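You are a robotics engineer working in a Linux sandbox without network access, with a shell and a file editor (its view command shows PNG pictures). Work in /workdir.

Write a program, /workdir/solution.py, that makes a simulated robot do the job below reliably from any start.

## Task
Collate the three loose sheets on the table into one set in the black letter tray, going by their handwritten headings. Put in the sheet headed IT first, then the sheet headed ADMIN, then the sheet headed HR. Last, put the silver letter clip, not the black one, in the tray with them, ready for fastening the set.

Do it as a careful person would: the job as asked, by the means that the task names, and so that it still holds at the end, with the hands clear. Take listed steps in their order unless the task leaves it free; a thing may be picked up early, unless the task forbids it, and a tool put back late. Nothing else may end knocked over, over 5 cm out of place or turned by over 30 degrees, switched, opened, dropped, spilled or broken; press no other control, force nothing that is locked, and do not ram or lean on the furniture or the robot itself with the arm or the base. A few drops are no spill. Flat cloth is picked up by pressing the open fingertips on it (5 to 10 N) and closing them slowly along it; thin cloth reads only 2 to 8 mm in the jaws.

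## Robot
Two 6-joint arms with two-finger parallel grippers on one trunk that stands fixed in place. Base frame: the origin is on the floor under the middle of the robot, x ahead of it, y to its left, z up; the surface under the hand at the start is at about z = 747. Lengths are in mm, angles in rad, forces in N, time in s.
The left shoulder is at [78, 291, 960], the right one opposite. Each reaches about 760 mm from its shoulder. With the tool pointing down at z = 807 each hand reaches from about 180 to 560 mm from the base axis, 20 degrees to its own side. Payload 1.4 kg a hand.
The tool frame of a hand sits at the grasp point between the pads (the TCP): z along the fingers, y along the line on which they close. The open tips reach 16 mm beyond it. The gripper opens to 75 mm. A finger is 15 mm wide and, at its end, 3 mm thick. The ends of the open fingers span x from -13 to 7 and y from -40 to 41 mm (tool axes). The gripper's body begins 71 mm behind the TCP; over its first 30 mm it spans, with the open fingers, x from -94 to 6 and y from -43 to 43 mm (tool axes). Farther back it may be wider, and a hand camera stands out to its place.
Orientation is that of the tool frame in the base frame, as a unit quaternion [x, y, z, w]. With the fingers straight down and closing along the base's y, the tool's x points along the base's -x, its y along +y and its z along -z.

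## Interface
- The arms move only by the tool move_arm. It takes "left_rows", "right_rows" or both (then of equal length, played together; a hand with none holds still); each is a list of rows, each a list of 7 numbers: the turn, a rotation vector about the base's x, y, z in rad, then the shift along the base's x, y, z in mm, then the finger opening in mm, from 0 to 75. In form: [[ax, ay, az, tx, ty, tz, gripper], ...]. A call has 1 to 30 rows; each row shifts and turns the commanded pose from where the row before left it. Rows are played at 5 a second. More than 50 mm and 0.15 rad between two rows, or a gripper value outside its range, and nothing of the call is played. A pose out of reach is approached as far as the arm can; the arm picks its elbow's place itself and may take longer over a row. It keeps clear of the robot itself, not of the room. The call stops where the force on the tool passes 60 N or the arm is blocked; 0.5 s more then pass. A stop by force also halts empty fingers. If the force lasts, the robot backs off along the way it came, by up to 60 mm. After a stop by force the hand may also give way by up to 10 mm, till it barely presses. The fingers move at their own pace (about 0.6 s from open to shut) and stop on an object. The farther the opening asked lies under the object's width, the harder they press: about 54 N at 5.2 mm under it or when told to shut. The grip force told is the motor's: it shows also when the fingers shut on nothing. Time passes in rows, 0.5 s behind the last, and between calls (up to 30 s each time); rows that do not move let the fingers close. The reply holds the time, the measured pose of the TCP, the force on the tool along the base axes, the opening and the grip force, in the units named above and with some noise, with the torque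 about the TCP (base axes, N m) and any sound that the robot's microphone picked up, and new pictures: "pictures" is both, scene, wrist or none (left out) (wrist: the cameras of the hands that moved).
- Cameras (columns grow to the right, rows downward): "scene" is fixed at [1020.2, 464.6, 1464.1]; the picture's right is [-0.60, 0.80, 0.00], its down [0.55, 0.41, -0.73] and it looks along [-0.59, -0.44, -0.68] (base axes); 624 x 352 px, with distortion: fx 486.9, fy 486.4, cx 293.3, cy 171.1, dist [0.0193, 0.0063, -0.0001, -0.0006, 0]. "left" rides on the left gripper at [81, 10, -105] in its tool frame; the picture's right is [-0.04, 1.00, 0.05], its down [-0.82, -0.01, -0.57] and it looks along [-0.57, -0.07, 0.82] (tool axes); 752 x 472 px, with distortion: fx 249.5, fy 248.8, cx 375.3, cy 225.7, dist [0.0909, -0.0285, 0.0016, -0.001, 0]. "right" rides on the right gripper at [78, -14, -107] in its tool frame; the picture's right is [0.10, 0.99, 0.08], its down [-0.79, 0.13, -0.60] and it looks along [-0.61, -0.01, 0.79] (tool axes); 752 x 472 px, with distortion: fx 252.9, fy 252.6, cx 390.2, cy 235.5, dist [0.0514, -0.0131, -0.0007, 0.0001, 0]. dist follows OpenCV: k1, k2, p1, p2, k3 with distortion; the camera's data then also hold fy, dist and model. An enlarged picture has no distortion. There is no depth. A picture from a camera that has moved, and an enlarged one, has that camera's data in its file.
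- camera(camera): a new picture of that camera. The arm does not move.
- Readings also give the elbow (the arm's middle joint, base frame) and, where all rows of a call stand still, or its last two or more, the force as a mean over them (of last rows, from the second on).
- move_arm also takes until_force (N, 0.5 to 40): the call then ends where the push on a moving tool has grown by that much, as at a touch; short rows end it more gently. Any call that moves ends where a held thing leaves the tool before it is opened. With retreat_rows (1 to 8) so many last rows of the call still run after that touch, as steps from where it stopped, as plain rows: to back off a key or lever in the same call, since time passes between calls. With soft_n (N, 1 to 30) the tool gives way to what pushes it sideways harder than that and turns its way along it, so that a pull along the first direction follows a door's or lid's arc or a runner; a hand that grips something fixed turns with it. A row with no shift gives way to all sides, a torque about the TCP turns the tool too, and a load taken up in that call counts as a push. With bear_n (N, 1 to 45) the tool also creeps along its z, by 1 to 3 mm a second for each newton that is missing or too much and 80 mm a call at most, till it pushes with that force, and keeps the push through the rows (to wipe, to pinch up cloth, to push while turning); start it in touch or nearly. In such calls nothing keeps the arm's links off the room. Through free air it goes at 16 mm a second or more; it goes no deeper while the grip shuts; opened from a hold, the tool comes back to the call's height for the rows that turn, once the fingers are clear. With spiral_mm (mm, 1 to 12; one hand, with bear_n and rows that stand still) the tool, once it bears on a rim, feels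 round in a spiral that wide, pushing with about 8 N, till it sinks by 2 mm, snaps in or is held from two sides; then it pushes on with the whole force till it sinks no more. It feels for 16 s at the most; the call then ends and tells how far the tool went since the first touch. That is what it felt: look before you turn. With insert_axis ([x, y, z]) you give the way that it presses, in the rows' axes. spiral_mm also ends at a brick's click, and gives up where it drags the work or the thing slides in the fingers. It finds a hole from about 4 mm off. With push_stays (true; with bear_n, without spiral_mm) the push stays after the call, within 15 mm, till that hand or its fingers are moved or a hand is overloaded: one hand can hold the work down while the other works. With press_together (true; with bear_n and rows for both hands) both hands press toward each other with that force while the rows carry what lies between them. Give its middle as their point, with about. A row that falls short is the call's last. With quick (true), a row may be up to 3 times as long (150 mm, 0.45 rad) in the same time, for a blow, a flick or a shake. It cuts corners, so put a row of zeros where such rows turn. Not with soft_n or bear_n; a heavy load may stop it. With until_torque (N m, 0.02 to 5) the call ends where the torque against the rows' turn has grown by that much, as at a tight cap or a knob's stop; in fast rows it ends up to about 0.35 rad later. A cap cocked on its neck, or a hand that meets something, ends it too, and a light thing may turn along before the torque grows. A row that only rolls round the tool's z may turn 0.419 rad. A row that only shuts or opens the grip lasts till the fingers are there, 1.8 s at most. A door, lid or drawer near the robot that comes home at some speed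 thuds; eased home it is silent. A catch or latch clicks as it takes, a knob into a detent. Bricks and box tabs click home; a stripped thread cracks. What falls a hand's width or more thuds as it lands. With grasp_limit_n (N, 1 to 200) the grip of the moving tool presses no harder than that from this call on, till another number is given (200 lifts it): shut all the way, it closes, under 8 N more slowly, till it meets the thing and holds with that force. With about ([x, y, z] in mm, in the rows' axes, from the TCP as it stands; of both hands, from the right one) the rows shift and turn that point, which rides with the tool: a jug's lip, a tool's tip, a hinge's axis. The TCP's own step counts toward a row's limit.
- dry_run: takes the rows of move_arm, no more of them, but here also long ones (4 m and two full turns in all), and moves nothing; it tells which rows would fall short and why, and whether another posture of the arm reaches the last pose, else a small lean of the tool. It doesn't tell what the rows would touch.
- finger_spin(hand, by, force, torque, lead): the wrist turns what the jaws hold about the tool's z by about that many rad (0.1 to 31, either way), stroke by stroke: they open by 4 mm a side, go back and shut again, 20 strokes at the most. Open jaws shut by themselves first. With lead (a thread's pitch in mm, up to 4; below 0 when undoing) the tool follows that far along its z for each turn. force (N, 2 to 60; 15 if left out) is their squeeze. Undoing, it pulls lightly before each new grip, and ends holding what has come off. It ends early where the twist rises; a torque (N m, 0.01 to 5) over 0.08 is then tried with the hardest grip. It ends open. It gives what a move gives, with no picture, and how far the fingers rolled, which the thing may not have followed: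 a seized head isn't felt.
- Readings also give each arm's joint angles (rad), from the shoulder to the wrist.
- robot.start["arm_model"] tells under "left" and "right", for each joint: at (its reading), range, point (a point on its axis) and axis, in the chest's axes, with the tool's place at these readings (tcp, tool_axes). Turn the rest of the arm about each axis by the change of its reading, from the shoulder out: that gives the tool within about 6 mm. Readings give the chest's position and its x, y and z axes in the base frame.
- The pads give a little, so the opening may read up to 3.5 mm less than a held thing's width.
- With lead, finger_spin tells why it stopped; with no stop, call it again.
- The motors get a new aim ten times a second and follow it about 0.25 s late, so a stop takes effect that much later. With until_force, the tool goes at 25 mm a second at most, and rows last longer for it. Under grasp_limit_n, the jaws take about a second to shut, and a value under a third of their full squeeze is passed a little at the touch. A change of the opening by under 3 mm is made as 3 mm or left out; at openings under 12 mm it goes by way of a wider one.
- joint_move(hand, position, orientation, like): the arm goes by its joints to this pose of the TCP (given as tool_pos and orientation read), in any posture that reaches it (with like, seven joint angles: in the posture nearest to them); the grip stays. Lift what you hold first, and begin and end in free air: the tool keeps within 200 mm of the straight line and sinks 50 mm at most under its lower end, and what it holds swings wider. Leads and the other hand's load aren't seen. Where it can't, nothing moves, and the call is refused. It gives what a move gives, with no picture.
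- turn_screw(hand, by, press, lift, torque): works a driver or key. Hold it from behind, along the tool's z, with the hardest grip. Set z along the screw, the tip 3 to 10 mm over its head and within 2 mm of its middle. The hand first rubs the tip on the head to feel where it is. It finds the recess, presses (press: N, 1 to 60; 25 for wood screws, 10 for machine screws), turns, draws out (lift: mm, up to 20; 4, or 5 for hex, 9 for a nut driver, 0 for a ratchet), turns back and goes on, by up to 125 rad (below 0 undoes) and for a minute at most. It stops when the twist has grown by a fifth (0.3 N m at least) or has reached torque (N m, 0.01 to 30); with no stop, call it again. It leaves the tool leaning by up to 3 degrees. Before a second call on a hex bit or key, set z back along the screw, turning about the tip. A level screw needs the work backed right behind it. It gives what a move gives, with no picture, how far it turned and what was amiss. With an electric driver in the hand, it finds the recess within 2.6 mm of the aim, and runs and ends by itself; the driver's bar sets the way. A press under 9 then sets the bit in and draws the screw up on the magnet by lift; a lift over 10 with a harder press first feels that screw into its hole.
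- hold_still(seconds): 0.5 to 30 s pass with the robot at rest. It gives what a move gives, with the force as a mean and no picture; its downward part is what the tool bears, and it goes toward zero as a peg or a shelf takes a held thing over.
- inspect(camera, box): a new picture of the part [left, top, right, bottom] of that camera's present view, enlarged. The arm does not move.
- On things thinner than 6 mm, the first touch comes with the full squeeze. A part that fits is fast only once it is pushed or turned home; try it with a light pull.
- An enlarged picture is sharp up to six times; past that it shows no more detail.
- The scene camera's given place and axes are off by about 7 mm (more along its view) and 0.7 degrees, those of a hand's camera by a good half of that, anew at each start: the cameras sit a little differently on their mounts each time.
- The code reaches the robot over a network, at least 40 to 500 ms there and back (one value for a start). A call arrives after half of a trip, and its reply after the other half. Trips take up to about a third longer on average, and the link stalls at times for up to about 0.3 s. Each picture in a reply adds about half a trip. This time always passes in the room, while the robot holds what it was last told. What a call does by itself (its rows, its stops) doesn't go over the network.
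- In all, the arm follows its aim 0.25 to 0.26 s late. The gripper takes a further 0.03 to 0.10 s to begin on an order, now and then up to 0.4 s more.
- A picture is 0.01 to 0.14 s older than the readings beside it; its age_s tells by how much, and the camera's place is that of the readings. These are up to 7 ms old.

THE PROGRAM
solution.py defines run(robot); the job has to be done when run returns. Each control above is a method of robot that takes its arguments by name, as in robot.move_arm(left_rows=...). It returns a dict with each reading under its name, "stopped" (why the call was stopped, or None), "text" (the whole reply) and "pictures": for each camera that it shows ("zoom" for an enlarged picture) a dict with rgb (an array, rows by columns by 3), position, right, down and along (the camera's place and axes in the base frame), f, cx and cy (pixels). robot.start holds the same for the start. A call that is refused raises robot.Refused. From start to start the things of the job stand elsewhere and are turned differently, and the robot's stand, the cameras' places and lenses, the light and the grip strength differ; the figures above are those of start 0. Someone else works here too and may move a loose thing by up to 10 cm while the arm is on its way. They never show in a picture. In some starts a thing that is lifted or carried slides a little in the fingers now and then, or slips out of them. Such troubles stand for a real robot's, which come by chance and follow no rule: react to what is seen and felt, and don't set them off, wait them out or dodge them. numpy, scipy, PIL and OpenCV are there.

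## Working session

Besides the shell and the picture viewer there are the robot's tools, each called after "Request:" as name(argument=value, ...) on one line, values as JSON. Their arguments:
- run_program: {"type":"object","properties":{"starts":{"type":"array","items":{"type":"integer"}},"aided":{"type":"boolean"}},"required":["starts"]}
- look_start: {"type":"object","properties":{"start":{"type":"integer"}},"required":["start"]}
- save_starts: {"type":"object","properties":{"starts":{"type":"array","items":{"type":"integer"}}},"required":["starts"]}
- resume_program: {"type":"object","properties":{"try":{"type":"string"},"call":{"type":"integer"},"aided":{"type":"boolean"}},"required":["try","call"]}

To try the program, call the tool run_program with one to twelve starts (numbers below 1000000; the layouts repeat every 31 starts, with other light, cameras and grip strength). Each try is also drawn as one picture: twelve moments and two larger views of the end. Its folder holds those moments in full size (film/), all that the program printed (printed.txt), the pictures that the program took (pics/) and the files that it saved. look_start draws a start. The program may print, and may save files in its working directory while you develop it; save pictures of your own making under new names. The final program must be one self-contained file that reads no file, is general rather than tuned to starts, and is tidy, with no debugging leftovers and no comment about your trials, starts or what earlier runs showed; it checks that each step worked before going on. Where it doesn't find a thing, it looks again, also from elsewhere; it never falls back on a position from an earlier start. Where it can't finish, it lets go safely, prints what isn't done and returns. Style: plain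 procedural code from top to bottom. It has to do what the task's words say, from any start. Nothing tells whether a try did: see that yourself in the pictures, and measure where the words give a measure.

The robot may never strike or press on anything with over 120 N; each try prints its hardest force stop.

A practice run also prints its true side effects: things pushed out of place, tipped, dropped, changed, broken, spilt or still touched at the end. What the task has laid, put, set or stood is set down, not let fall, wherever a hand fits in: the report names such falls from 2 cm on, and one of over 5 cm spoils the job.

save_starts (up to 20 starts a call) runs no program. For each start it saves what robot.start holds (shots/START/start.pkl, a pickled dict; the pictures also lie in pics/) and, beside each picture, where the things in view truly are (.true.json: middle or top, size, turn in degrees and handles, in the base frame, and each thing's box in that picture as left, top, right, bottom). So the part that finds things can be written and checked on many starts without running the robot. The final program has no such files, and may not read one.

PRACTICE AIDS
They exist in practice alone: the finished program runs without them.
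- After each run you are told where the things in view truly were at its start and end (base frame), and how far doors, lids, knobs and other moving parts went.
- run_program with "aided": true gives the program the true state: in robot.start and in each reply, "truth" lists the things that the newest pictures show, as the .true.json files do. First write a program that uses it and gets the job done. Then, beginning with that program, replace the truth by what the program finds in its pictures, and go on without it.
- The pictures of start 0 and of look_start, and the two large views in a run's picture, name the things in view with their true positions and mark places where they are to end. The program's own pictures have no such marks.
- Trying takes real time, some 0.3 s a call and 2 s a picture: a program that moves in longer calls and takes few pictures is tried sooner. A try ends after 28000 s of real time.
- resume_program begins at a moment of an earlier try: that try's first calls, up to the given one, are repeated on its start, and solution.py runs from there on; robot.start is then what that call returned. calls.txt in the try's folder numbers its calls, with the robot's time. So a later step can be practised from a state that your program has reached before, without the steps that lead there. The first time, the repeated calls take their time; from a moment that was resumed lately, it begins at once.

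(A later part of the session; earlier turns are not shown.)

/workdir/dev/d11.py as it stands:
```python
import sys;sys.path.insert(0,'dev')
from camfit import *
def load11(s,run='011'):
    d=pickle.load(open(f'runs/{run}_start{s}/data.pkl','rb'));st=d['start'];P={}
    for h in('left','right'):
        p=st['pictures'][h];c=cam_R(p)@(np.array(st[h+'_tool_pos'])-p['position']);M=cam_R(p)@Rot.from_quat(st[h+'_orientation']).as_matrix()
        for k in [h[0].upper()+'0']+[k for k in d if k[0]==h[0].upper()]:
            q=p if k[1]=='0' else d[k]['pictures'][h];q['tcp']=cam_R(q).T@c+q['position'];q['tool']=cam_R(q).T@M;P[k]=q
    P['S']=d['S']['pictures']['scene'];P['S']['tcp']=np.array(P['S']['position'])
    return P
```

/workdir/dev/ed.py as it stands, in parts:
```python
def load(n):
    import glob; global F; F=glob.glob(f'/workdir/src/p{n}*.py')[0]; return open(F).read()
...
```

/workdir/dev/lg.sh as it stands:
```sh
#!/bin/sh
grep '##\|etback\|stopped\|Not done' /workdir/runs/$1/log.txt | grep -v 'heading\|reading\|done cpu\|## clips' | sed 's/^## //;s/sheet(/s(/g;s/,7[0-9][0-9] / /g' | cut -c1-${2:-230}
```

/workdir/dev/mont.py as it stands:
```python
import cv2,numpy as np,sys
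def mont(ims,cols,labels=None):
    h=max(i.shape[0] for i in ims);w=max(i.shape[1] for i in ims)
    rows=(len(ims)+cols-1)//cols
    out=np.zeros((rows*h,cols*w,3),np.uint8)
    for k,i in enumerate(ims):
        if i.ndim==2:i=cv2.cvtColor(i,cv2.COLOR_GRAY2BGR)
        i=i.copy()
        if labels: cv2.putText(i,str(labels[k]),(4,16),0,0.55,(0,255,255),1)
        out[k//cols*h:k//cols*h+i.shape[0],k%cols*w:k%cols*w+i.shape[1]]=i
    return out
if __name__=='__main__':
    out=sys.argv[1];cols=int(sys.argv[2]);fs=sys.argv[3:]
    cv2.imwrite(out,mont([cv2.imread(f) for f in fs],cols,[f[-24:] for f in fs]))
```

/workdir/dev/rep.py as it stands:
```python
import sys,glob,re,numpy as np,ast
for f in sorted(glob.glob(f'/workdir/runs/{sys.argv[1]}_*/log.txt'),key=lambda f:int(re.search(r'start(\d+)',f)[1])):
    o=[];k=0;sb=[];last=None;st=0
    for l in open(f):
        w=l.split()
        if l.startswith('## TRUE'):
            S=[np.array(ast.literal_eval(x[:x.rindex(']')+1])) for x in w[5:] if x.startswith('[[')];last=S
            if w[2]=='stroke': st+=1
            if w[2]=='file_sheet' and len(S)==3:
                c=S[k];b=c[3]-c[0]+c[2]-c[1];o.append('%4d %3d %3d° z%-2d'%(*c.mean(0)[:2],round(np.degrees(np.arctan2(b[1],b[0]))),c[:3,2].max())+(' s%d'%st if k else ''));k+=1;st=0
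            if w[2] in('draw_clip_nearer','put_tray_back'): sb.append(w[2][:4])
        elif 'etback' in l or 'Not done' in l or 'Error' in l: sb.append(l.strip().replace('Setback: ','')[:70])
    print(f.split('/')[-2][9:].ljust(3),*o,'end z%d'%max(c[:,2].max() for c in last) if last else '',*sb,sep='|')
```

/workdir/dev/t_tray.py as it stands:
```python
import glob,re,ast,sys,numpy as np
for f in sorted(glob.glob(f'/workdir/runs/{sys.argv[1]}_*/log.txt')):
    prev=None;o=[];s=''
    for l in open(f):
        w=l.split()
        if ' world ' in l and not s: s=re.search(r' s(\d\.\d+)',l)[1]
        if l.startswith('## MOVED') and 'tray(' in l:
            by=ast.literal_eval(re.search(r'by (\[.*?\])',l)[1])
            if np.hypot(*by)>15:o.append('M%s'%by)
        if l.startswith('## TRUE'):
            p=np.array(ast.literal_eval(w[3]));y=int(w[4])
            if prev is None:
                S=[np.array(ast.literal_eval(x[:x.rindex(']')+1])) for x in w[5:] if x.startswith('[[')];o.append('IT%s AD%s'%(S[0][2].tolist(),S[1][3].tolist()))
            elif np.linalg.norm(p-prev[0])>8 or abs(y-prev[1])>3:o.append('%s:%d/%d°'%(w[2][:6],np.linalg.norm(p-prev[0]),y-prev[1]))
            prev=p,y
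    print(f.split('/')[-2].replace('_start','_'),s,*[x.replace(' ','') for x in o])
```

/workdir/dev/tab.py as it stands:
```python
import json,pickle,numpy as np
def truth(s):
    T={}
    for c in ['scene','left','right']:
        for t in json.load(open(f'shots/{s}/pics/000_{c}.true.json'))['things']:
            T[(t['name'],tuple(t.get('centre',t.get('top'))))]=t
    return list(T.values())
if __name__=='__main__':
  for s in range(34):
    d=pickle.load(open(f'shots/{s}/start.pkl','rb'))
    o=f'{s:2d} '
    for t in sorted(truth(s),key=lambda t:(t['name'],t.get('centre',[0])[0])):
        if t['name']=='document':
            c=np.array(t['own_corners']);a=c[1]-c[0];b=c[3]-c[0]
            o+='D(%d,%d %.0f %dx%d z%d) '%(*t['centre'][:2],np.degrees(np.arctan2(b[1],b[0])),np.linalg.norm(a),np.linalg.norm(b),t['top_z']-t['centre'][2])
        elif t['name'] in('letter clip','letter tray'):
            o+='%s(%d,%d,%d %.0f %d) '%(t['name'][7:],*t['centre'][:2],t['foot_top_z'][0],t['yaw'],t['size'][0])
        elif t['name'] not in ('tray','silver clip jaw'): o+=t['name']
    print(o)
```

Request:
run_program(starts=[77,82,66,74,84,86,87,88,89], aided=true)

```text
start 77: the program ran to its end; ended at 411 s after 254 calls; force stops 0; side effects: none; picture: runs/030_start77/film.png
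truly, at the start (base frame, mm): document middle [286.0, 274.0, 741.0], its own corners [[105.0, 281.0, 742.0], [219.0, 105.0, 742.0], [468.0, 267.0, 745.0], [353.0, 443.0, 746.0]], 100% lying open; tray top [509.0, 122.0, 744.0], turned -41.0 degrees; document middle [728.0, -40.0, 741.0], its own corners [[582.0, -148.0, 742.0], [781.0, -214.0, 740.0], [875.0, 68.0, 741.0], [676.0, 133.0, 746.0]], 100% lying open; document middle [780.0, 9.0, 740.0], its own corners [[620.0, -77.0, 740.0], [808.0, -171.0, 742.0], [940.0, 95.0, 743.0], [753.0, 189.0, 744.0]], 100% lying open; letter clip middle [554.0, 477.0, 748.0], turned 35.0 degrees; letter tray middle [509.0, 122.0, 774.0], turned -41.0 degrees; silver clip jaw middle [558.0, 472.0, 753.0], turned to -0.0 degrees (shut 0.0, open 30.0)
truly, at the end (base frame, mm): document middle [515.0, 141.0, 745.0], its own corners [[338.0, 102.0, 745.0], [493.0, -40.0, 744.0], [693.0, 180.0, 744.0], [537.0, 321.0, 750.0]], 100% lying open; tray top [503.0, 119.0, 744.0], turned -42.0 degrees; document middle [503.0, 109.0, 745.0], its own corners [[325.0, 70.0, 745.0], [480.0, -71.0, 744.0], [680.0, 148.0, 745.0], [526.0, 289.0, 754.0]], 100% lying open; document middle [510.0, 118.0, 746.0], its own corners [[332.0, 82.0, 747.0], [484.0, -62.0, 747.0], [688.0, 154.0, 747.0], [536.0, 298.0, 755.0]], 100% lying open; letter clip middle [554.0, 477.0, 748.0], turned 35.0 degrees; silver clip jaw middle [558.0, 472.0, 753.0], turned to -0.0 degrees (shut 0.0, open 30.0); letter tray middle [503.0, 119.0, 774.0], turned -42.0 degrees
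truly, parts that move: silver clip jaw turns from 0 (shut) to 30 (open) degrees: -0 at the start, -0 to -0 on the way, -0 at the end

start 82: the program ran to its end; ended at 435 s after 270 calls; force stops 0; side effects: none; picture: runs/030_start82/film.png
truly, at the start (base frame, mm): document middle [247.0, 276.0, 747.0], its own corners [[66.0, 284.0, 749.0], [179.0, 107.0, 749.0], [429.0, 267.0, 747.0], [316.0, 444.0, 753.0]], 100% lying open; tray top [469.0, 118.0, 751.0], turned -42.0 degrees; document middle [684.0, -46.0, 748.0], its own corners [[535.0, -150.0, 748.0], [733.0, -221.0, 747.0], [833.0, 59.0, 748.0], [635.0, 129.0, 751.0]], 100% lying open; document middle [738.0, -1.0, 747.0], its own corners [[576.0, -83.0, 747.0], [762.0, -181.0, 749.0], [900.0, 82.0, 750.0], [714.0, 179.0, 751.0]], 100% lying open; letter clip middle [530.0, 378.0, 755.0], turned 46.0 degrees; letter tray middle [469.0, 118.0, 780.0], turned -42.0 degrees; silver clip jaw middle [535.0, 373.0, 760.0], turned to -0.0 degrees (shut 0.0, open 30.0)
truly, at the end (base frame, mm): document middle [469.0, 116.0, 751.0], its own corners [[295.0, 63.0, 752.0], [461.0, -66.0, 752.0], [643.0, 169.0, 751.0], [477.0, 297.0, 756.0]], 100% lying open; tray top [466.0, 116.0, 751.0], turned -42.0 degrees; document middle [466.0, 121.0, 752.0], its own corners [[288.0, 84.0, 752.0], [442.0, -59.0, 751.0], [644.0, 159.0, 751.0], [490.0, 301.0, 755.0]], 100% lying open; document middle [475.0, 119.0, 752.0], its own corners [[298.0, 78.0, 754.0], [454.0, -62.0, 754.0], [652.0, 160.0, 754.0], [495.0, 299.0, 758.0]], 100% lying open; letter clip middle [425.0, 107.0, 760.0], turned 6.0 degrees; silver clip jaw middle [426.0, 100.0, 765.0], turned to -0.0 degrees (shut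 0.0, open 30.0); letter tray middle [466.0, 116.0, 780.0], turned -42.0 degrees
truly, parts that move: silver clip jaw turns from 0 (shut) to 30 (open) degrees: -0 at the start, -0 to 0.1 on the way, -0 at the end; punch lever turns from 0 (shut) to 30 (open) degrees: -0 at the start, -0 to -0 on the way, -0 at the end; clear key slides from 0 (shut) to 2 (open) mm: -0 at the start, -0 to -0 on the way, -0 at the end; one key slides from 0 (shut) to 2 (open) mm: -0 at the start, -0 to -0 on the way, -0 at the end; zero key slides from 0 (shut) to 2 (open) mm: -0 at the start, -0 to -0 on the way, -0 at the end

start 66: the program ran to its end; ended at 601 s after 372 calls; force stops 0; side effects: none; picture: runs/030_start66/film.png
truly, at the start (base frame, mm): document middle [268.0, 273.0, 761.0], its own corners [[87.0, 287.0, 762.0], [194.0, 107.0, 762.0], [450.0, 259.0, 760.0], [342.0, 439.0, 766.0]], 100% lying open; tray top [485.0, 110.0, 764.0], turned -43.0 degrees; document middle [694.0, -61.0, 761.0], its own corners [[543.0, -162.0, 762.0], [739.0, -237.0, 760.0], [845.0, 40.0, 761.0], [649.0, 115.0, 764.0]], 100% lying open; document middle [751.0, -17.0, 760.0], its own corners [[586.0, -95.0, 760.0], [769.0, -198.0, 762.0], [915.0, 61.0, 763.0], [732.0, 164.0, 764.0]], 100% lying open; letter clip middle [571.0, 375.0, 768.0], turned -116.0 degrees; letter tray middle [485.0, 110.0, 791.0], turned -43.0 degrees; silver clip jaw middle [565.0, 378.0, 773.0], turned to -0.0 degrees (shut 0.0, open 30.0)
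truly, at the end (base frame, mm): document middle [481.0, 119.0, 765.0], its own corners [[302.0, 85.0, 765.0], [453.0, -61.0, 764.0], [659.0, 153.0, 764.0], [508.0, 297.0, 777.0]], 100% lying open; tray top [485.0, 110.0, 764.0], turned -43.0 degrees; document middle [475.0, 104.0, 765.0], its own corners [[297.0, 68.0, 764.0], [450.0, -76.0, 764.0], [654.0, 140.0, 764.0], [501.0, 284.0, 775.0]], 100% lying open; document middle [473.0, 109.0, 766.0], its own corners [[295.0, 73.0, 766.0], [448.0, -71.0, 767.0], [651.0, 145.0, 767.0], [499.0, 288.0, 778.0]], 100% lying open; letter clip middle [450.0, 75.0, 773.0], turned -166.0 degrees; letter tray middle [485.0, 110.0, 791.0], turned -43.0 degrees; silver clip jaw middle [448.0, 82.0, 778.0], turned to -0.0 degrees (shut 0.0, open 30.0)
truly, parts that move: silver clip jaw turns from 0 (shut) to 30 (open) degrees: -0 at the start, -0 to -0 on the way, -0 at the end; punch lever turns from 0 (shut) to 30 (open) degrees: -0 at the start, -0 to -0 on the way, -0 at the end; clear key slides from 0 (shut) to 2 (open) mm: -0 at the start, -0 to -0 on the way, -0 at the end; one key slides from 0 (shut) to 2 (open) mm: -0 at the start, -0 to -0 on the way, -0 at the end; zero key slides from 0 (shut) to 2 (open) mm: -0 at the start, -0 to -0 on the way, -0 at the end

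start 74: the program ran to its end; ended at 509 s after 316 calls; force stops 0; side effects: none; picture: runs/030_start74/film.png
truly, at the start (base frame, mm): document middle [256.0, 269.0, 754.0], its own corners [[75.0, 288.0, 755.0], [178.0, 105.0, 756.0], [437.0, 251.0, 759.0], [334.0, 433.0, 760.0]], 100% lying open; tray top [464.0, 99.0, 758.0], turned -45.0 degrees; document middle [671.0, -75.0, 754.0], its own corners [[519.0, -174.0, 755.0], [714.0, -251.0, 754.0], [823.0, 25.0, 754.0], [628.0, 102.0, 760.0]], 100% lying open; document middle [726.0, -34.0, 754.0], its own corners [[560.0, -108.0, 754.0], [741.0, -215.0, 755.0], [892.0, 41.0, 757.0], [712.0, 147.0, 757.0]], 100% lying open; letter clip middle [442.0, 461.0, 761.0], turned 106.0 degrees; letter tray middle [464.0, 99.0, 789.0], turned -45.0 degrees; silver clip jaw middle [449.0, 463.0, 766.0], turned to -0.0 degrees (shut 0.0, open 30.0)
truly, at the end (base frame, mm): document middle [471.0, 113.0, 759.0], its own corners [[290.0, 95.0, 760.0], [428.0, -63.0, 760.0], [652.0, 132.0, 758.0], [513.0, 287.0, 775.0]], 100% lying open; tray top [457.0, 93.0, 758.0], turned -48.0 degrees; document middle [456.0, 88.0, 763.0], its own corners [[278.0, 66.0, 782.0], [414.0, -86.0, 776.0], [636.0, 111.0, 759.0], [493.0, 258.0, 782.0]], 100% lying open; document middle [455.0, 92.0, 764.0], its own corners [[276.0, 72.0, 782.0], [415.0, -85.0, 776.0], [635.0, 113.0, 762.0], [494.0, 264.0, 786.0]], 100% lying open; letter clip middle [421.0, 97.0, 767.0], turned 66.0 degrees; silver clip jaw middle [427.0, 94.0, 772.0], turned to -0.0 degrees (shut 0.0, open 30.0); letter tray middle [457.0, 93.0, 789.0], turned -48.0 degrees
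truly, parts that move: silver clip jaw turns from 0 (shut) to 30 (open) degrees: -0 at the start, -0 to -0 on the way, -0 at the end; clear key slides from 0 (shut) to 2 (open) mm: -0 at the start, -0 to -0 on the way, -0 at the end; one key slides from 0 (shut) to 2 (open) mm: -0 at the start, -0 to -0 on the way, -0 at the end; zero key slides from 0 (shut) to 2 (open) mm: -0 at the start, -0 to -0 on the way, -0 at the end

start 84: the program ran to its end; ended at 582 s after 288 calls; force stops 0; side effects: none; picture: runs/030_start84/film.png
truly, at the start (base frame, mm): document middle [290.0, 239.0, 759.0], its own corners [[108.0, 246.0, 760.0], [223.0, 70.0, 761.0], [471.0, 232.0, 763.0], [357.0, 407.0, 765.0]], 100% lying open; tray top [515.0, 84.0, 763.0], turned -41.0 degrees; document middle [734.0, -74.0, 760.0], its own corners [[589.0, -184.0, 760.0], [790.0, -247.0, 759.0], [879.0, 36.0, 759.0], [679.0, 99.0, 765.0]], 100% lying open; document middle [786.0, -31.0, 759.0], its own corners [[625.0, -116.0, 759.0], [813.0, -211.0, 760.0], [947.0, 54.0, 762.0], [759.0, 149.0, 762.0]], 100% lying open; letter clip middle [475.0, 396.0, 766.0], turned -124.0 degrees; letter tray middle [515.0, 84.0, 793.0], turned -41.0 degrees; silver clip jaw middle [469.0, 401.0, 771.0], turned to -0.0 degrees (shut 0.0, open 30.0)
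truly, at the end (base frame, mm): document middle [510.0, 90.0, 763.0], its own corners [[332.0, 54.0, 765.0], [485.0, -90.0, 763.0], [688.0, 127.0, 763.0], [535.0, 270.0, 766.0]], 100% lying open; tray top [515.0, 84.0, 763.0], turned -41.0 degrees; document middle [508.0, 87.0, 764.0], its own corners [[328.0, 58.0, 765.0], [475.0, -91.0, 763.0], [687.0, 116.0, 763.0], [540.0, 266.0, 766.0]], 100% lying open; document middle [519.0, 80.0, 764.0], its own corners [[341.0, 44.0, 766.0], [494.0, -100.0, 766.0], [697.0, 117.0, 766.0], [544.0, 260.0, 768.0]], 100% lying open; letter clip middle [475.0, 70.0, 772.0], turned -168.0 degrees; silver clip jaw middle [473.0, 77.0, 777.0], turned to -0.0 degrees (shut 0.0, open 30.0); letter tray middle [515.0, 84.0, 793.0], turned -41.0 degrees
truly, parts that move: silver clip jaw turns from 0 (shut) to 30 (open) degrees: -0 at the start, -0 to -0 on the way, -0 at the end; punch lever turns from 0 (shut) to 30 (open) degrees: -0 at the start, -0 to -0 on the way, -0 at the end; clear key slides from 0 (shut) to 2 (open) mm: -0 at the start, -0 to -0 on the way, -0 at the end

start 86: the program ran to its end; ended at 501 s after 261 calls; force stops 0; side effects: none; picture: runs/030_start86/film.png
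truly, at the start (base frame, mm): document middle [242.0, 255.0, 755.0], its own corners [[61.0, 275.0, 756.0], [163.0, 91.0, 756.0], [422.0, 236.0, 754.0], [320.0, 419.0, 760.0]], 100% lying open; tray top [454.0, 86.0, 758.0], turned -45.0 degrees; document middle [659.0, -83.0, 755.0], its own corners [[503.0, -177.0, 756.0], [695.0, -261.0, 754.0], [815.0, 10.0, 755.0], [623.0, 95.0, 758.0]], 100% lying open; document middle [716.0, -48.0, 754.0], its own corners [[549.0, -122.0, 754.0], [729.0, -229.0, 756.0], [882.0, 25.0, 757.0], [702.0, 133.0, 758.0]], 100% lying open; letter clip middle [541.0, 354.0, 762.0], turned 130.0 degrees; letter tray middle [454.0, 86.0, 785.0], turned -45.0 degrees; silver clip jaw middle [546.0, 358.0, 767.0], turned to -0.0 degrees (shut 0.0, open 30.0)
truly, at the end (base frame, mm): document middle [445.0, 85.0, 758.0], its own corners [[266.0, 58.0, 759.0], [412.0, -93.0, 758.0], [625.0, 113.0, 758.0], [479.0, 264.0, 761.0]], 100% lying open; tray top [454.0, 86.0, 758.0], turned -45.0 degrees; document middle [458.0, 89.0, 759.0], its own corners [[279.0, 60.0, 760.0], [425.0, -90.0, 758.0], [638.0, 117.0, 758.0], [491.0, 267.0, 760.0]], 100% lying open; document middle [460.0, 87.0, 759.0], its own corners [[281.0, 57.0, 760.0], [429.0, -92.0, 761.0], [640.0, 118.0, 761.0], [492.0, 266.0, 763.0]], 100% lying open; letter clip middle [408.0, 71.0, 767.0], turned 92.0 degrees; letter tray middle [454.0, 86.0, 785.0], turned -45.0 degrees; silver clip jaw middle [415.0, 71.0, 772.0], turned to -0.0 degrees (shut 0.0, open 30.0)
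truly, parts that move: silver clip jaw turns from 0 (shut) to 30 (open) degrees: -0 at the start, -0 to 0.6 on the way, -0 at the end; punch lever turns from 0 (shut) to 30 (open) degrees: -0 at the start, -0 to -0 on the way, -0 at the end; clear key slides from 0 (shut) to 2 (open) mm: -0 at the start, -0 to -0 on the way, -0 at the end; one key slides from 0 (shut) to 2 (open) mm: -0 at the start, -0 to -0 on the way, -0 at the end; zero key slides from 0 (shut) to 2 (open) mm: -0 at the start, -0 to -0 on the way, -0 at the end

start 87: the program ran to its end; ended at 501 s after 320 calls; force stops 0; side effects: none; picture: runs/030_start87/film.png
truly, at the start (base frame, mm): document middle [323.0, 259.0, 744.0], its own corners [[146.0, 300.0, 745.0], [225.0, 106.0, 746.0], [500.0, 219.0, 748.0], [420.0, 413.0, 749.0]], 100% lying open; tray top [516.0, 66.0, 747.0], turned -51.0 degrees; document middle [704.0, -128.0, 744.0], its own corners [[542.0, -210.0, 745.0], [727.0, -309.0, 743.0], [866.0, -47.0, 744.0], [681.0, 52.0, 749.0]], 100% lying open; document middle [761.0, -97.0, 744.0], its own corners [[587.0, -151.0, 743.0], [754.0, -278.0, 745.0], [934.0, -43.0, 747.0], [768.0, 85.0, 747.0]], 100% lying open; letter clip middle [506.0, 444.0, 751.0], turned 59.0 degrees; letter tray middle [516.0, 66.0, 778.0], turned -51.0 degrees; silver clip jaw middle [512.0, 440.0, 756.0], turned to -0.0 degrees (shut 0.0, open 30.0)
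truly, at the end (base frame, mm): document middle [520.0, 75.0, 748.0], its own corners [[338.0, 69.0, 749.0], [465.0, -99.0, 748.0], [702.0, 80.0, 748.0], [575.0, 247.0, 760.0]], 100% lying open; tray top [516.0, 66.0, 747.0], turned -52.0 degrees; document middle [519.0, 67.0, 749.0], its own corners [[338.0, 63.0, 749.0], [463.0, -106.0, 748.0], [701.0, 71.0, 748.0], [576.0, 239.0, 759.0]], 100% lying open; document middle [518.0, 71.0, 749.0], its own corners [[337.0, 59.0, 750.0], [469.0, -104.0, 750.0], [700.0, 83.0, 751.0], [568.0, 245.0, 762.0]], 100% lying open; letter clip middle [472.0, 78.0, 756.0], turned 11.0 degrees; silver clip jaw middle [473.0, 71.0, 761.0], turned to -0.0 degrees (shut 0.0, open 30.0)
truly, parts that move: silver clip jaw turns from 0 (shut) to 30 (open) degrees: -0 at the start, -0 to -0 on the way, -0 at the end; punch lever turns from 0 (shut) to 30 (open) degrees: -0 at the start, -0 to -0 on the way, -0 at the end; clear key slides from 0 (shut) to 2 (open) mm: -0 at the start, -0 to -0 on the way, -0 at the end; one key slides from 0 (shut) to 2 (open) mm: -0 at the start, -0 to -0 on the way, -0 at the end; zero key slides from 0 (shut) to 2 (open) mm: -0 at the start, -0 to -0 on the way, -0 at the end

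start 88: the program ran to its end; ended at 426 s after 277 calls; force stops 0; side effects: none; picture: runs/030_start88/film.png
truly, at the start (base frame, mm): document middle [264.0, 290.0, 753.0], its own corners [[83.0, 298.0, 755.0], [197.0, 121.0, 755.0], [446.0, 282.0, 753.0], [332.0, 458.0, 759.0]], 100% lying open; tray top [487.0, 135.0, 757.0], turned -41.0 degrees; document middle [704.0, -28.0, 754.0], its own corners [[555.0, -132.0, 754.0], [753.0, -203.0, 753.0], [852.0, 77.0, 754.0], [655.0, 147.0, 757.0]], 100% lying open; document middle [757.0, 18.0, 753.0], its own corners [[596.0, -66.0, 753.0], [782.0, -162.0, 755.0], [918.0, 102.0, 756.0], [732.0, 198.0, 757.0]], 100% lying open; letter clip middle [544.0, 486.0, 761.0], turned 125.0 degrees; letter tray middle [487.0, 135.0, 785.0], turned -41.0 degrees; silver clip jaw middle [550.0, 490.0, 766.0], turned to -0.0 degrees (shut 0.0, open 30.0)
truly, at the end (base frame, mm): document middle [502.0, 139.0, 758.0], its own corners [[324.0, 103.0, 758.0], [476.0, -41.0, 759.0], [680.0, 175.0, 757.0], [526.0, 317.0, 764.0]], 100% lying open; tray top [487.0, 135.0, 757.0], turned -41.0 degrees; document middle [486.0, 123.0, 759.0], its own corners [[307.0, 88.0, 761.0], [459.0, -57.0, 761.0], [664.0, 158.0, 757.0], [512.0, 301.0, 774.0]], 100% lying open; document middle [484.0, 138.0, 761.0], its own corners [[306.0, 103.0, 761.0], [459.0, -41.0, 764.0], [662.0, 174.0, 761.0], [510.0, 317.0, 780.0]], 100% lying open; letter clip middle [441.0, 114.0, 765.0], turned 65.0 degrees; letter tray middle [487.0, 135.0, 785.0], turned -41.0 degrees; silver clip jaw middle [448.0, 111.0, 770.0], turned to -0.0 degrees (shut 0.0, open 30.0)
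truly, parts that move: silver clip jaw turns from 0 (shut) to 30 (open) degrees: -0 at the start, -0 to 0.2 on the way, -0 at the end; punch lever turns from 0 (shut) to 30 (open) degrees: -0 at the start, -0 to -0 on the way, -0 at the end

start 89: the program ran to its end; ended at 459 s after 280 calls; force stops 0; side effects: none; picture: runs/030_start89/film.png
truly, at the start (base frame, mm): document middle [253.0, 282.0, 758.0], its own corners [[72.0, 280.0, 759.0], [195.0, 110.0, 760.0], [435.0, 284.0, 757.0], [312.0, 454.0, 763.0]], 100% lying open; tray top [484.0, 138.0, 761.0], turned -38.0 degrees; document middle [708.0, -13.0, 758.0], its own corners [[566.0, -126.0, 759.0], [768.0, -184.0, 757.0], [850.0, 101.0, 758.0], [648.0, 159.0, 761.0]], 100% lying open; document middle [760.0, 36.0, 757.0], its own corners [[603.0, -56.0, 757.0], [795.0, -142.0, 759.0], [916.0, 128.0, 760.0], [725.0, 215.0, 761.0]], 100% lying open; letter clip middle [481.0, 433.0, 765.0], turned -6.0 degrees; letter tray middle [484.0, 138.0, 790.0], turned -38.0 degrees; silver clip jaw middle [481.0, 426.0, 770.0], turned to -0.0 degrees (shut 0.0, open 30.0)
truly, at the end (base frame, mm): document middle [493.0, 157.0, 761.0], its own corners [[319.0, 107.0, 762.0], [483.0, -24.0, 762.0], [668.0, 208.0, 761.0], [504.0, 339.0, 765.0]], 100% lying open; tray top [484.0, 138.0, 761.0], turned -38.0 degrees; document middle [474.0, 133.0, 762.0], its own corners [[301.0, 78.0, 763.0], [468.0, -49.0, 761.0], [648.0, 187.0, 763.0], [481.0, 314.0, 762.0]], 100% lying open; document middle [483.0, 144.0, 763.0], its own corners [[309.0, 92.0, 763.0], [474.0, -38.0, 764.0], [657.0, 196.0, 765.0], [492.0, 325.0, 767.0]], 100% lying open; letter clip middle [440.0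, 139.0, 770.0], turned -47.0 degrees; silver clip jaw middle [435.0, 135.0, 775.0], turned to -0.0 degrees (shut 0.0, open 30.0); letter tray middle [484.0, 138.0, 790.0], turned -38.0 degrees
truly, parts that move: silver clip jaw turns from 0 (shut) to 30 (open) degrees: -0 at the start, -0 to -0 on the way, -0 at the end; punch lever turns from 0 (shut) to 30 (open) degrees: -0 at the start, -0 to -0 on the way, -0 at the end; clear key slides from 0 (shut) to 2 (open) mm: -0 at the start, -0 to -0 on the way, -0 at the end
```

```bash
cd /workdir && python dev/rep.py 030 | cut -c1-330; python dev/t_tray.py 030; grep SHORT runs/030*/log.txt | sed 's/runs.030_start//;s/.log.txt://' | head -2 | cut -c1-700
```

```text
66 |  -3   0  -1° z6 |  -3  -5  -1° z6  s2|   0  -1   0° z7  s2|end z18|the clip is not in the fingers|the clip does not lie in the tray
74 |   3  -1   1° z7 |   2  -2   0° z36 s3|   4   1   0° z27 s2|end z33|put_|the clip is not in the fingers
77 |   0   0   1° z7 |  -8  -6   0° z5  s2|   4  -6  -1° z7  s2|end z15|put_|put_
82 |   3  -6   5° z6 |   5   0   0° z5  s2|   9  -7   1° z7  s2|end z11
84 |   3   3  -2° z6 |   4   3  -4° z11 s2|   6 -10  -2° z7  s3|end z9
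86 |  -7   5  -1° z6 |   4  -1  -1° z6  s2|   5  -3   0° z7  s2|end z9
87 |   3   2  -1° z7 |   3  -1  -1° z7  s2|   4   2   1° z8  s2|end z19
88 |   0  -3  -1° z6 | -11  -7  -3° z9  s2|   0   4  -3° z10 s2|end z27|the clip has been moved
89 |   5  -6   4° z7 |  -9  -2   1° z7  s2|   4  -1   0° z8  s2|end z10
030_66 1.019 IT[85,127,0]AD[116,-117,4]
030_74 1.160 IT[88,127,6]AD[118,-114,7] M[-13,18] put_tr:9/-3°
030_77 1.126 IT[83,126,5]AD[118,-119,6] M[51,120] file_s:130/3° put_tr:126/-2° stroke:13/-2° M[-50,-6] stroke:49/-9° put_tr:51/9°
030_82 1.097 IT[84,129,0]AD[119,-116,4]
030_84 1.155 IT[83,130,4]AD[119,-114,6]
030_86 1.018 IT[83,129,0]AD[126,-113,4]
030_87 1.153 IT[84,129,5]AD[119,-115,6]
030_88 1.051 IT[84,127,0]AD[119,-119,4]
030_89 1.090 IT[85,128,0]AD[118,-116,4]
66   38 file_sheet/scoop/nudge l [-29,-29,8] -> [315.6 413.2 783.5] F [0,2,2] w 29.9  SHORT left hand out of reach, approached as far as the arm can: row 8 (row 8: the arm would meet the robot's body; short by 3.0 mm and 0.0 rad)[-0.881, 0.784, 0.0, 1.974, 0.768, 0.586, -0.579]
66   87 ke_at_edge/stroke/look_over/go_to_lookout/move r [-93,-128,98] -> [ 390.8 -338.5 1009.8] F [-1,0,-1] w 0.0  SHORT right hand out of reach, approached as far as the arm can: row 15 (row 15: joint 4 at its end (1 is at the shoulder); short by 6.0 mm and 0.052 rad)[-0.15, 0.361, 0.0, 1.265, 1.536, 1.285, -1.0]
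```

```bash
cd /workdir && grep SHORT runs/030*/log.txt | sed -E 's/runs.030_start//;s/.log.txt: +/ /;s/\[.*SHORT//;s/(left|right) hand out of reach, approached as far as the arm can: //;s/ \(1 is at the shoulder\)//;s/ [^ ]*\/([^/ ]*\/[^/ ]*\/[^/ ]*) / \1 /;s/\)\[.*//' | cut -c1-170; tail -8 runs/030_start77/log.txt | cut -c1-200;  for s in 66 74; do echo; sed -n '/In the tray: the sheet headed HR/,$p' runs/030_start$s/log.txt | grep "##\|grip\|Setb" | sed 's/\[\[.*\]\]1.0//' | cut -c1-200; done
```

```text
66 38 file_sheet/scoop/nudge l  row 8 (row 8: the arm would meet the robot's body; short by 3.0 mm and 0.0 rad
66 87 look_over/go_to_lookout/move r  row 15 (row 15: joint 4 at its end; short by 6.0 mm and 0.052 rad
66 111 look_over/go_to_lookout/move r  row 16 (row 16: joint 4 at its end; short by 12.0 mm and 0.122 rad
66 136 stand_aside/go_to_lookout/move r  row 15 (row 15: joint 4 at its end; short by 11.0 mm and 0.052 rad
66 168 look_over/go_to_lookout/move r  row 16 (row 16: joint 4 at its end; short by 10.0 mm and 0.122 rad
66 192 look_over/go_to_lookout/move r  row 15 (row 15: joint 4 at its end; short by 5.0 mm and 0.052 rad
66 215 stand_aside/go_to_lookout/move r  row 15 (row 15: joint 4 at its end; short by 17.0 mm and 0.105 rad
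66 226 add_clip/take_clip/move l  row 12 (row 12: joint 4 at its end; short by 11.0 mm and 0.017 rad
74 34 file_sheet/scoop/nudge l  row 7 (row 7: the arm would meet the robot's body; short by 4.0 mm and 0.0 rad
74 81 look_over/go_to_lookout/move r  row 14 (row 14: joint 4 at its end; short by 6.0 mm and 0.052 rad
74 105 look_over/go_to_lookout/move r  row 17 (row 17: joint 4 at its end; short by 7.0 mm and 0.052 rad
74 127 look_over/go_to_lookout/move r  row 16 (row 16: joint 4 at its end; short by 6.0 mm and 0.052 rad
74 164 stand_aside/go_to_lookout/move r  row 16 (row 16: joint 4 at its end; short by 11.0 mm and 0.052 rad
74 196 look_over/go_to_lookout/move r  row 15 (row 15: joint 4 at its end; short by 5.0 mm and 0.052 rad
74 219 look_over/go_to_lookout/move r  row 16 (row 16: joint 4 at its end; short by 9.0 mm and 0.122 rad
74 241 stand_aside/go_to_lookout/move r  row 16 (row 16: joint 4 at its end; short by 8.0 mm and 0.035 rad
77 98 look_over/go_to_lookout/move r  row 15 (row 15: joint 4 at its end; short by 13.0 mm and 0.122 rad
77 124 look_over/go_to_lookout/move r  row 16 (row 16: joint 4 at its end; short by 7.0 mm and 0.052 rad
77 160 stand_aside/go_to_lookout/move r  row 17 (row 17: joint 4 at its end; short by 12.0 mm and 0.052 rad
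77 195 look_over/go_to_lookout/move r  row 13 (row 13: joint 4 at its end; short by 11.0 mm and 0.105 rad
77 220 look_over/go_to_lookout/move r  row 20 (row 20: joint 4 at its end; short by 13.0 mm and 0.122 rad
77 244 stand_aside/go_to_lookout/move r  row 16 (row 16: joint 4 at its end; short by 9.0 mm and 0.052 rad
82 34 file_sheet/scoop/nudge l  row 8 (row 8: the arm would meet the robot's body; short by 4.0 mm and 0.0 rad
86 38 file_sheet/scoop/nudge l  row 8 (row 8: the arm would meet the robot's body; short by 5.0 mm and 0.0 rad
87 128 look_over/go_to_lookout/move r  row 15 (row 15: joint 4 at its end; short by 5.0 mm and 0.052 rad
87 152 look_over/go_to_lookout/move r  row 17 (row 17: joint 4 at its end; short by 10.0 mm and 0.122 rad
87 180 stand_aside/go_to_lookout/move r  row 16 (row 16: joint 4 at its end; short by 5.0 mm and 0.035 rad
87 217 look_over/go_to_lookout/move r  row 17 (row 17: joint 4 at its end; short by 5.0 mm and 0.052 rad
87 239 look_over/go_to_lookout/move r  row 17 (row 17: joint 4 at its end; short by 10.0 mm and 0.122 rad
87 261 stand_aside/go_to_lookout/move r  row 17 (row 17: joint 4 at its end; short by 18.0 mm and 0.122 rad
88 83 look_over/go_to_lookout/move r  row 19 (row 19: joint 4 at its end; short by 13.0 mm and 0.122 rad
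88 168 look_over/go_to_lookout/move r  row 20 (row 20: joint 4 at its end; short by 7.0 mm and 0.07 rad
88 216 stand_aside/go_to_lookout/move r  row 19 (row 19: joint 4 at its end; short by 11.0 mm and 0.052 rad
89 35 file_sheet/scoop/nudge l  row 7 (row 7: the arm would meet the robot's body; short by 4.0 mm and 0.0 rad
## 251 find_clip l v63 v64 (-6.2 -2.5 -2.8|-9 10 9) 100/56 75/0
## clips v65 clip(566,454,748 -64.7)fit0.47 shine0.50 clip(509,242,748 136.4)fit0.48 shine0.76
The clip has fallen into the tray where the fingers cannot take it again.
## 251 add_clip done cpu 78
## TRUE add_clip [503,119,740] 48 [[-123,111,5],[-125,-99,4],[172,-100,4],[173,110,10]]1.0 [[-156,99,5],[-157,-110,4],[140,-112,5],[142,97,14]]1.0 [[-142,102,7],[-147,-107,7],[150,-114,7],[155,95,15]]
In the tray: the silver clip.
   253 let_go/stand_aside/go_to_lookout/move l [10,-1,-20] -> [ 339.5  368.9 1014.7] F [0,0,3] w 0.0  
   254 let_go/stand_aside/go_to_lookout/move r [4,2,2] -> [ 361.5 -382.1 1025.3] F [-2,0,-2] w 0.0  

## 222 find_clip l v58 v59 (-0.6 1.2 1.3|12 -12 -9) 100/75 96/0
## clips v60
## 225 find_clip l v61 v62 (-1.4 0.8 0.3|-1 -3 -5) 100/36 96/5
## clips v63 clip(576,369,760 -25.6)fit0.71 shine1.12
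## clips v64 clip(584,373,760 -26.2)fit0.74 shine0.61 clip(503,290,760 -163.0)fit0.40 shine0.38
## clips v65 clip(690,403,760 170.0)fit0.29 shine0.26 clip(602,266,760 112.6)fit0.28 shine0.41 clip(567,377,760 -24.7)fit0.70 shine0.38 clip(457,262,760 -183.0)fit0.47 shine0.62
   249 add_clip/take_clip/grip l [0,0,0] -> [558.3 389.  778.7] F [-1,0,7] w 0.0  
Setback: the clip is not in the fingers
## 257 find_clip l v66 v67 (-4.7 -0.5 -1.5|-4 4 8) 100/60 95/0
## clips v68 clip(780,53,760 -54.0)fit0.40 shine0.11
## 260 find_clip l v69 v70 (-0.5 1.3 1.5|3 -13 -5) 100/36 95/7
## clips v71 clip(587,396,760 -31.5)fit0.68 shine1.23 clip(407,195,760 166.8)fit0.33 shine0.35
## clips v72 clip(586,400,760 -31.6)fit0.73 shine0.54
## clips v73 clip(706,417,760 163.9)fit0.26 shine0.28 clip(604,280,760 116.6)fit0.29 shine0.28 clip(584,402,760 -34.6)fit0.66 shine0.53
   278 add_clip/take_clip/grip l [0,0,0] -> [569.6 423.2 782. ] F [-3,-1,2] w 49.1  
## 278 take_clip done cpu 84
## TRUE take_clip [485,110,760] 47  ([583.0, 406.0, 768.0], -34.0)
   294 add_clip/set_clip_down/grip l [0,0,0] -> [456.2  94.6 793.9] F [1,-1,2] w 64.9  
## 299 find_clip l v74 v75 (-0.5 1.1 1.4|10 -12 -8) 100/73 96/0
## clips v76 clip(472,93,760 104.5)fit0.43 shine0.62
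## 302 find_clip l v77 v78 (-1.4 1.0 0.3|-1 -2 -4) 100/37 95/0
## clips v79 clip(465,71,760 -75.1)fit0.34 shine0.87 clip(415,74,760 189.4)fit0.20 shine0.65
## 305 find_clip l v80 v81 (-0.5 -4.5 2.7|1 1 2) 100/54 96/10
## clips v82 clip(736,64,760 75.3)fit0.48 shine0.73 clip(507,65,760 -76.1)fit0.50 shine0.67
Setback: the clip does not lie in the tray
## 311 find_clip l v83 v84 (-4.5 -0.6 -1.3|-2 4 6) 100/64 95/0
## clips v85 clip(778,55,760 -57.9)fit0.41 shine0.14 clip(487,25,760 -79.1)fit0.36 shine0.63
## 314 find_clip l v86 v87 (-0.5 1.2 1.3|3 -11 -4) 100/37 96/8
## clips v88 clip(406,195,760 167.1)fit0.32 shine0.33
## 317 find_clip l v89 v90 (1.4 0.4 0.7|15 3 -6) 100/74 95/6
## clips v91 clip(478,76,760 -77.3)fit0.56 shine0.64
## clips v92 clip(614,-74,760 122.2)fit0.21 shine0.22 clip(473,-40,760 91.1)fit0.50 shine0.78 clip(475,85,760 -75.3)fit0.70 shine0.65 clip(387,116,760 63.8)fit0.29 shine0.78
## clips v93 clip(474,88,760 -77.5)fit0.73 shine0.50
   336 add_clip/take_clip/grip l [0,0,0] -> [459.2  93.8 780.4] F [2,0,3] w 49.1  
## 336 take_clip done cpu 99
## TRUE take_clip [485,110,760] 47  ([464.0, 85.0, 773.0], -77.0)
   358 add_clip/set_clip_down/grip l [0,0,0] -> [444.8  80.2 780.9] F [2,-1,3] w 64.9  
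## 363 find_clip l v94 v95 (-0.7 1.3 1.1|11 -10 -10) 99/71 96/13
## clips v96 clip(459,80,760 101.6)fit0.42 shine0.62
## 366 find_clip l v97 v98 (-1.5 0.8 0.1|-3 -1 -4) 98/54 95/1
## clips v99
## 369 find_clip l v100 v101 (1.4 0.2 0.8|16 1 -9) 98/52 96/10
## clips v102 clip(465,63,760 -75.2)fit0.51 shine0.87
## 369 add_clip done cpu 104
## TRUE add_clip [485,110,760] 47  ([450.0, 75.0, 773.0], -76.0)

## 248 find_clip l v63 v64 (-0.2 5.0 0.7|0 -13 -7) 100/54 72/0
## clips v65 clip(441,449,750 -161.7)fit0.55 shine0.64
## clips v66 clip(541,581,750 -134.3)fit0.34 shine0.29 clip(594,388,750 -79.0)fit0.32 shine0.63 clip(441,459,750 -166.2)fit0.56 shine0.55
## clips v67 clip(438,455,750 -164.3)fit0.57 shine0.38
   265 add_clip/take_clip/grip l [0,0,0] -> [442.6 467.9 775.2] F [3,1,2] w 0.0  
Setback: the clip is not in the fingers
## 273 find_clip l v68 v69 (-0.1 5.0 0.8|0 -14 -7) 100/56 72/0
## clips v70 clip(419,423,750 -151.8)fit0.58 shine0.64
## clips v71 clip(565,395,750 46.6)fit0.31 shine0.77 clip(494,569,750 -124.6)fit0.34 shine0.29 clip(420,429,750 -152.8)fit0.55 shine0.57
## clips v72 clip(538,402,750 70.2)fit0.34 shine0.30 clip(417,426,750 -149.7)fit0.54 shine0.45
   288 add_clip/take_clip/grip l [0,0,0] -> [419.8 441.4 770.7] F [2,1,1] w 49.0  
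## 288 take_clip done cpu 100
## TRUE take_clip [457,93,753] 42  ([421.0, 432.0, 761.0], 209.0)
   308 add_clip/set_clip_down/grip l [0,0,0] -> [418.8  89.1 778.1] F [2,0,5] w 64.7  
## 313 find_clip l v73 v74 (0.1 5.1 0.7|2 -15 -7) 100/57 72/0
## clips v75 clip(426,91,750 151.7)fit0.49 shine0.47
## 313 add_clip done cpu 102
## TRUE add_clip [457,93,753] 42  ([421.0, 97.0, 767.0], 156.0)
```

```bash
cd /workdir; sh dev/lg.sh 030_start74 210 | sed 's/(\[.*$//' | grep "TRUE\|MOVED" | sed -n 3,12p | sed -E 's/(\[\[[^ ]*) (\[\[[^ ]*) .*/\2/'; sed -n '/## clips v65/,/Setback/p' runs/030_start66/log.txt | awk '{$2=""; print}' | cut -c1-90 | sed -n '2,4p;14,30p'; ls runs/030_start74/film; export OMP_NUM_THREADS=1; grep "file_sheet r" runs/030_start74/log.txt | cut -c1-60
```

```text
TRUE file_sheet [464,99,753] 45 [[-154,-232,2],[-71,-424,1],[202,-306,1],[118,-114,7]]1.0
TRUE stroke [464,99,753] 45 [[-291,-222,2],[-216,-418,1],[62,-310,1],[-15,-115,6]]1.0
TRUE stroke [464,99,753] 45 [[-363,-228,-9],[-284,-422,0],[-9,-309,1],[-88,-115,6]]1.0
TRUE stroke [464,99,753] 45 [[-370,-223,-19],[-296,-418,-2],[-19,-310,1],[-95,-115,8]]1.0
TRUE take_at_edge [464,99,753] 45 [[-374,-224,2],[-299,-418,7],[-22,-310,2],[-100,-115,7]]1.0
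MOVED v39 tray(444,98 40.0 s1.160) by [-13,18] 0.19>0.91
MOVED v42 tray(460,90 42.8 s1.160) by [-7,0] 0.72>0.93
TRUE put_tray_back [457,93,753] 42 [[-154,-52,380],[-119,-207,424],[72,-230,200],[-27,-76,134]]0.43
TRUE file_sheet [457,93,753] 42 [[-145,98,36],[-141,-104,25],[155,-102,9],[140,99,37]]1.0
TRUE stroke [457,93,753] 42 [[-145,98,36],[-141,-104,25],[155,-102,9],[140,99,37]]1.0
232  l [-15,4,-49] -> [558.8 386.6 794.9] F [-2,1,2] w 75.0
233  l [-2,-1,-3] -> [559.2 386.4 794.5] F [6,1,4] w 74.8
234  l [-2,-1,-3] -> [558.8 386.5 794. ] F [7,2,5] w 74.8
244  l [0,0,-3] -> [558.4 387.3 790.7] F [-2,0,12] w 74.8
245  l [0,0,-3] -> [558.5 388. 790.6] F [3,0,12] w 74.8
246  l [0,0,-3] -> [558.3 387.9 789.9] F [1,-1,14] w 74.8
247  l [0,0,10] -> [558.4 388.1 791. ] F [2,-1,10] w 74.8
248  l [0,0,0] -> [558.4 388.1 790.9] F [1,0,11] w 74.8
249  l [0,0,0] -> [558.3 389. 778.7] F [-1,0,7] w 0.0
Setback:  clip is not in the fingers
00_0s.png
01_42s.png
02_98s.png
03_146s.png
04_205s.png
05_262s.png
06_324s.png
07_361s.png
08_386s.png
09_419s.png
10_505s.png
11_509s.png
## 166 file_sheet r v43 v44 (-1.2 1.5 1.4|4 3 -3) 100/81 71/
## 243 file_sheet r v61 v62 (-1.4 0.5 1.0|-2 1 0) 100/78 71/
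```

```bash
cd /workdir && export OMP_NUM_THREADS=1; python - <<'E'
import sys;sys.path.insert(0,'dev')
import pickle,cv2,numpy as np
from pv import mont
r='runs/030_start74/'
ims=[cv2.imread(r+'film/05_262s.png')]+[pickle.load(open(r+'view%03d.pkl'%n,'rb'))['picture']['rgb'][...,::-1].copy() for n in (39,43,44)]
ims=[cv2.resize(i,(640,380)) for i in ims]
cv2.imwrite('v/a.png',mont(ims,2,['262s','v39','v43','v44']))
E
```

```text
(no output)
```

View /workdir/v/a.png

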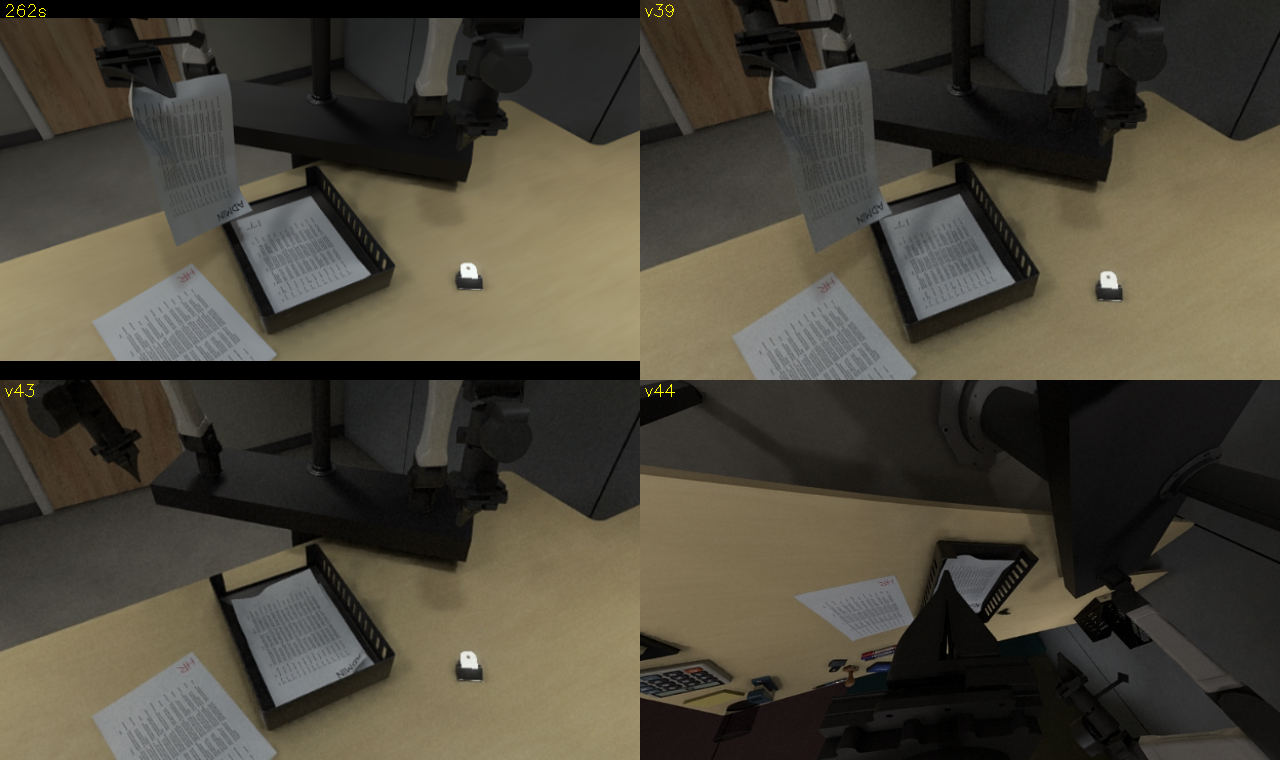

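```bash
cd /workdir && cat > dev/t_flat.py <<'E'
import glob,re,ast,sys,numpy as np
o=[]
for f in sorted(glob.glob(f'/workdir/runs/{sys.argv[1]}_*/log.txt')):
    k=0;s=f.split('/')[-2].replace('_start','_')
    for l in open(f):
        w=l.split()
        if l.startswith('## TRUE'):
            S=[np.array(ast.literal_eval(x[:x.rindex(']')+1])) for x in w[5:] if x.startswith('[[')]
            if w[2]=='take_at_edge' and k==1 and len(S)==3: b=S[1][3]-S[1][0];sk=' sk%d'%np.degrees(np.arctan2(b[1],b[0]))
            if w[2]=='file_sheet' and len(S)==3:
                if k<2:s+=(sk if k else '')+' '+','.join(map(str,S[k][:,2]))
                k+=1
    o.append(s.ljust(42))
for i in range(0,len(o),3):print(*o[i:i+3])
E
python dev/t_flat.py '02[78]'; echo; python dev/t_flat.py '0[23][90]' | tail -6
```

```text
027_1 6,7,5,10 sk13 7,6,5,7                027_10 6,7,4,10 sk14 7,7,5,7               027_17 6,6,4,8 sk13 6,13,4,8              
027_2 6,6,4,9 sk21 6,10,4,8                027_23 6,7,5,12 sk13 7,6,5,5               027_28 5,6,4,11 sk9 6,4,4,6               
027_29 6,6,4,10 sk11 6,6,4,8               027_30 7,7,5,11 sk21 7,5,5,8               028_28 5,6,4,11 sk9 5,5,4,6               
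028_62 6,6,4,11 sk13 6,5,4,8               028_65 6,6,4,10 sk14 6,5,4,6               028_66 6,6,4,14 sk15 6,11,5,13            
028_67 5,6,4,11 sk13 5,5,4,5               028_68 6,7,4,12 sk13 7,22,5,13             028_69 6,6,4,11 sk11 6,5,4,8              
028_71 7,7,5,12 sk22 7,5,5,9               028_74 7,7,5,17 sk22 7,5,5,12              028_77 6,7,9,23 sk12 11,5,5,8             
028_78 6,7,4,12 sk12 6,5,4,10              028_80 5,6,4,10 sk11 6,4,4,7              

020_7 6,6,4,10                             029_23 6,7,14,24 sk13 7,5,20,17            029_66 6,6,14,21 sk13 6,4,25,16           
029_69 6,6,10,10 sk11 5,4,17,8             029_74                                     029_77 6,7,5,23 sk26 6,4,5,15             
029_81 5,6,4,24 sk11 6,5,4,25              029_82                                     029_83 10,32,35,16 sk4 10,5,30,25         
030_66 5,6,4,20 sk12 6,4,4,15              030_74 7,7,5,20 sk21 36,25,9,37            030_77 6,7,4,5 sk15 5,4,5,16              
030_82 6,6,4,11 sk14 5,5,5,8               030_84 6,6,4,11 sk22 6,11,5,8              030_86 6,6,4,10 sk14 6,5,4,7              
030_87 6,7,5,23 sk20 7,5,5,16              030_88 5,6,4,9 sk11 7,9,4,25               030_89 6,7,4,9 sk13 7,4,6,6               
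```

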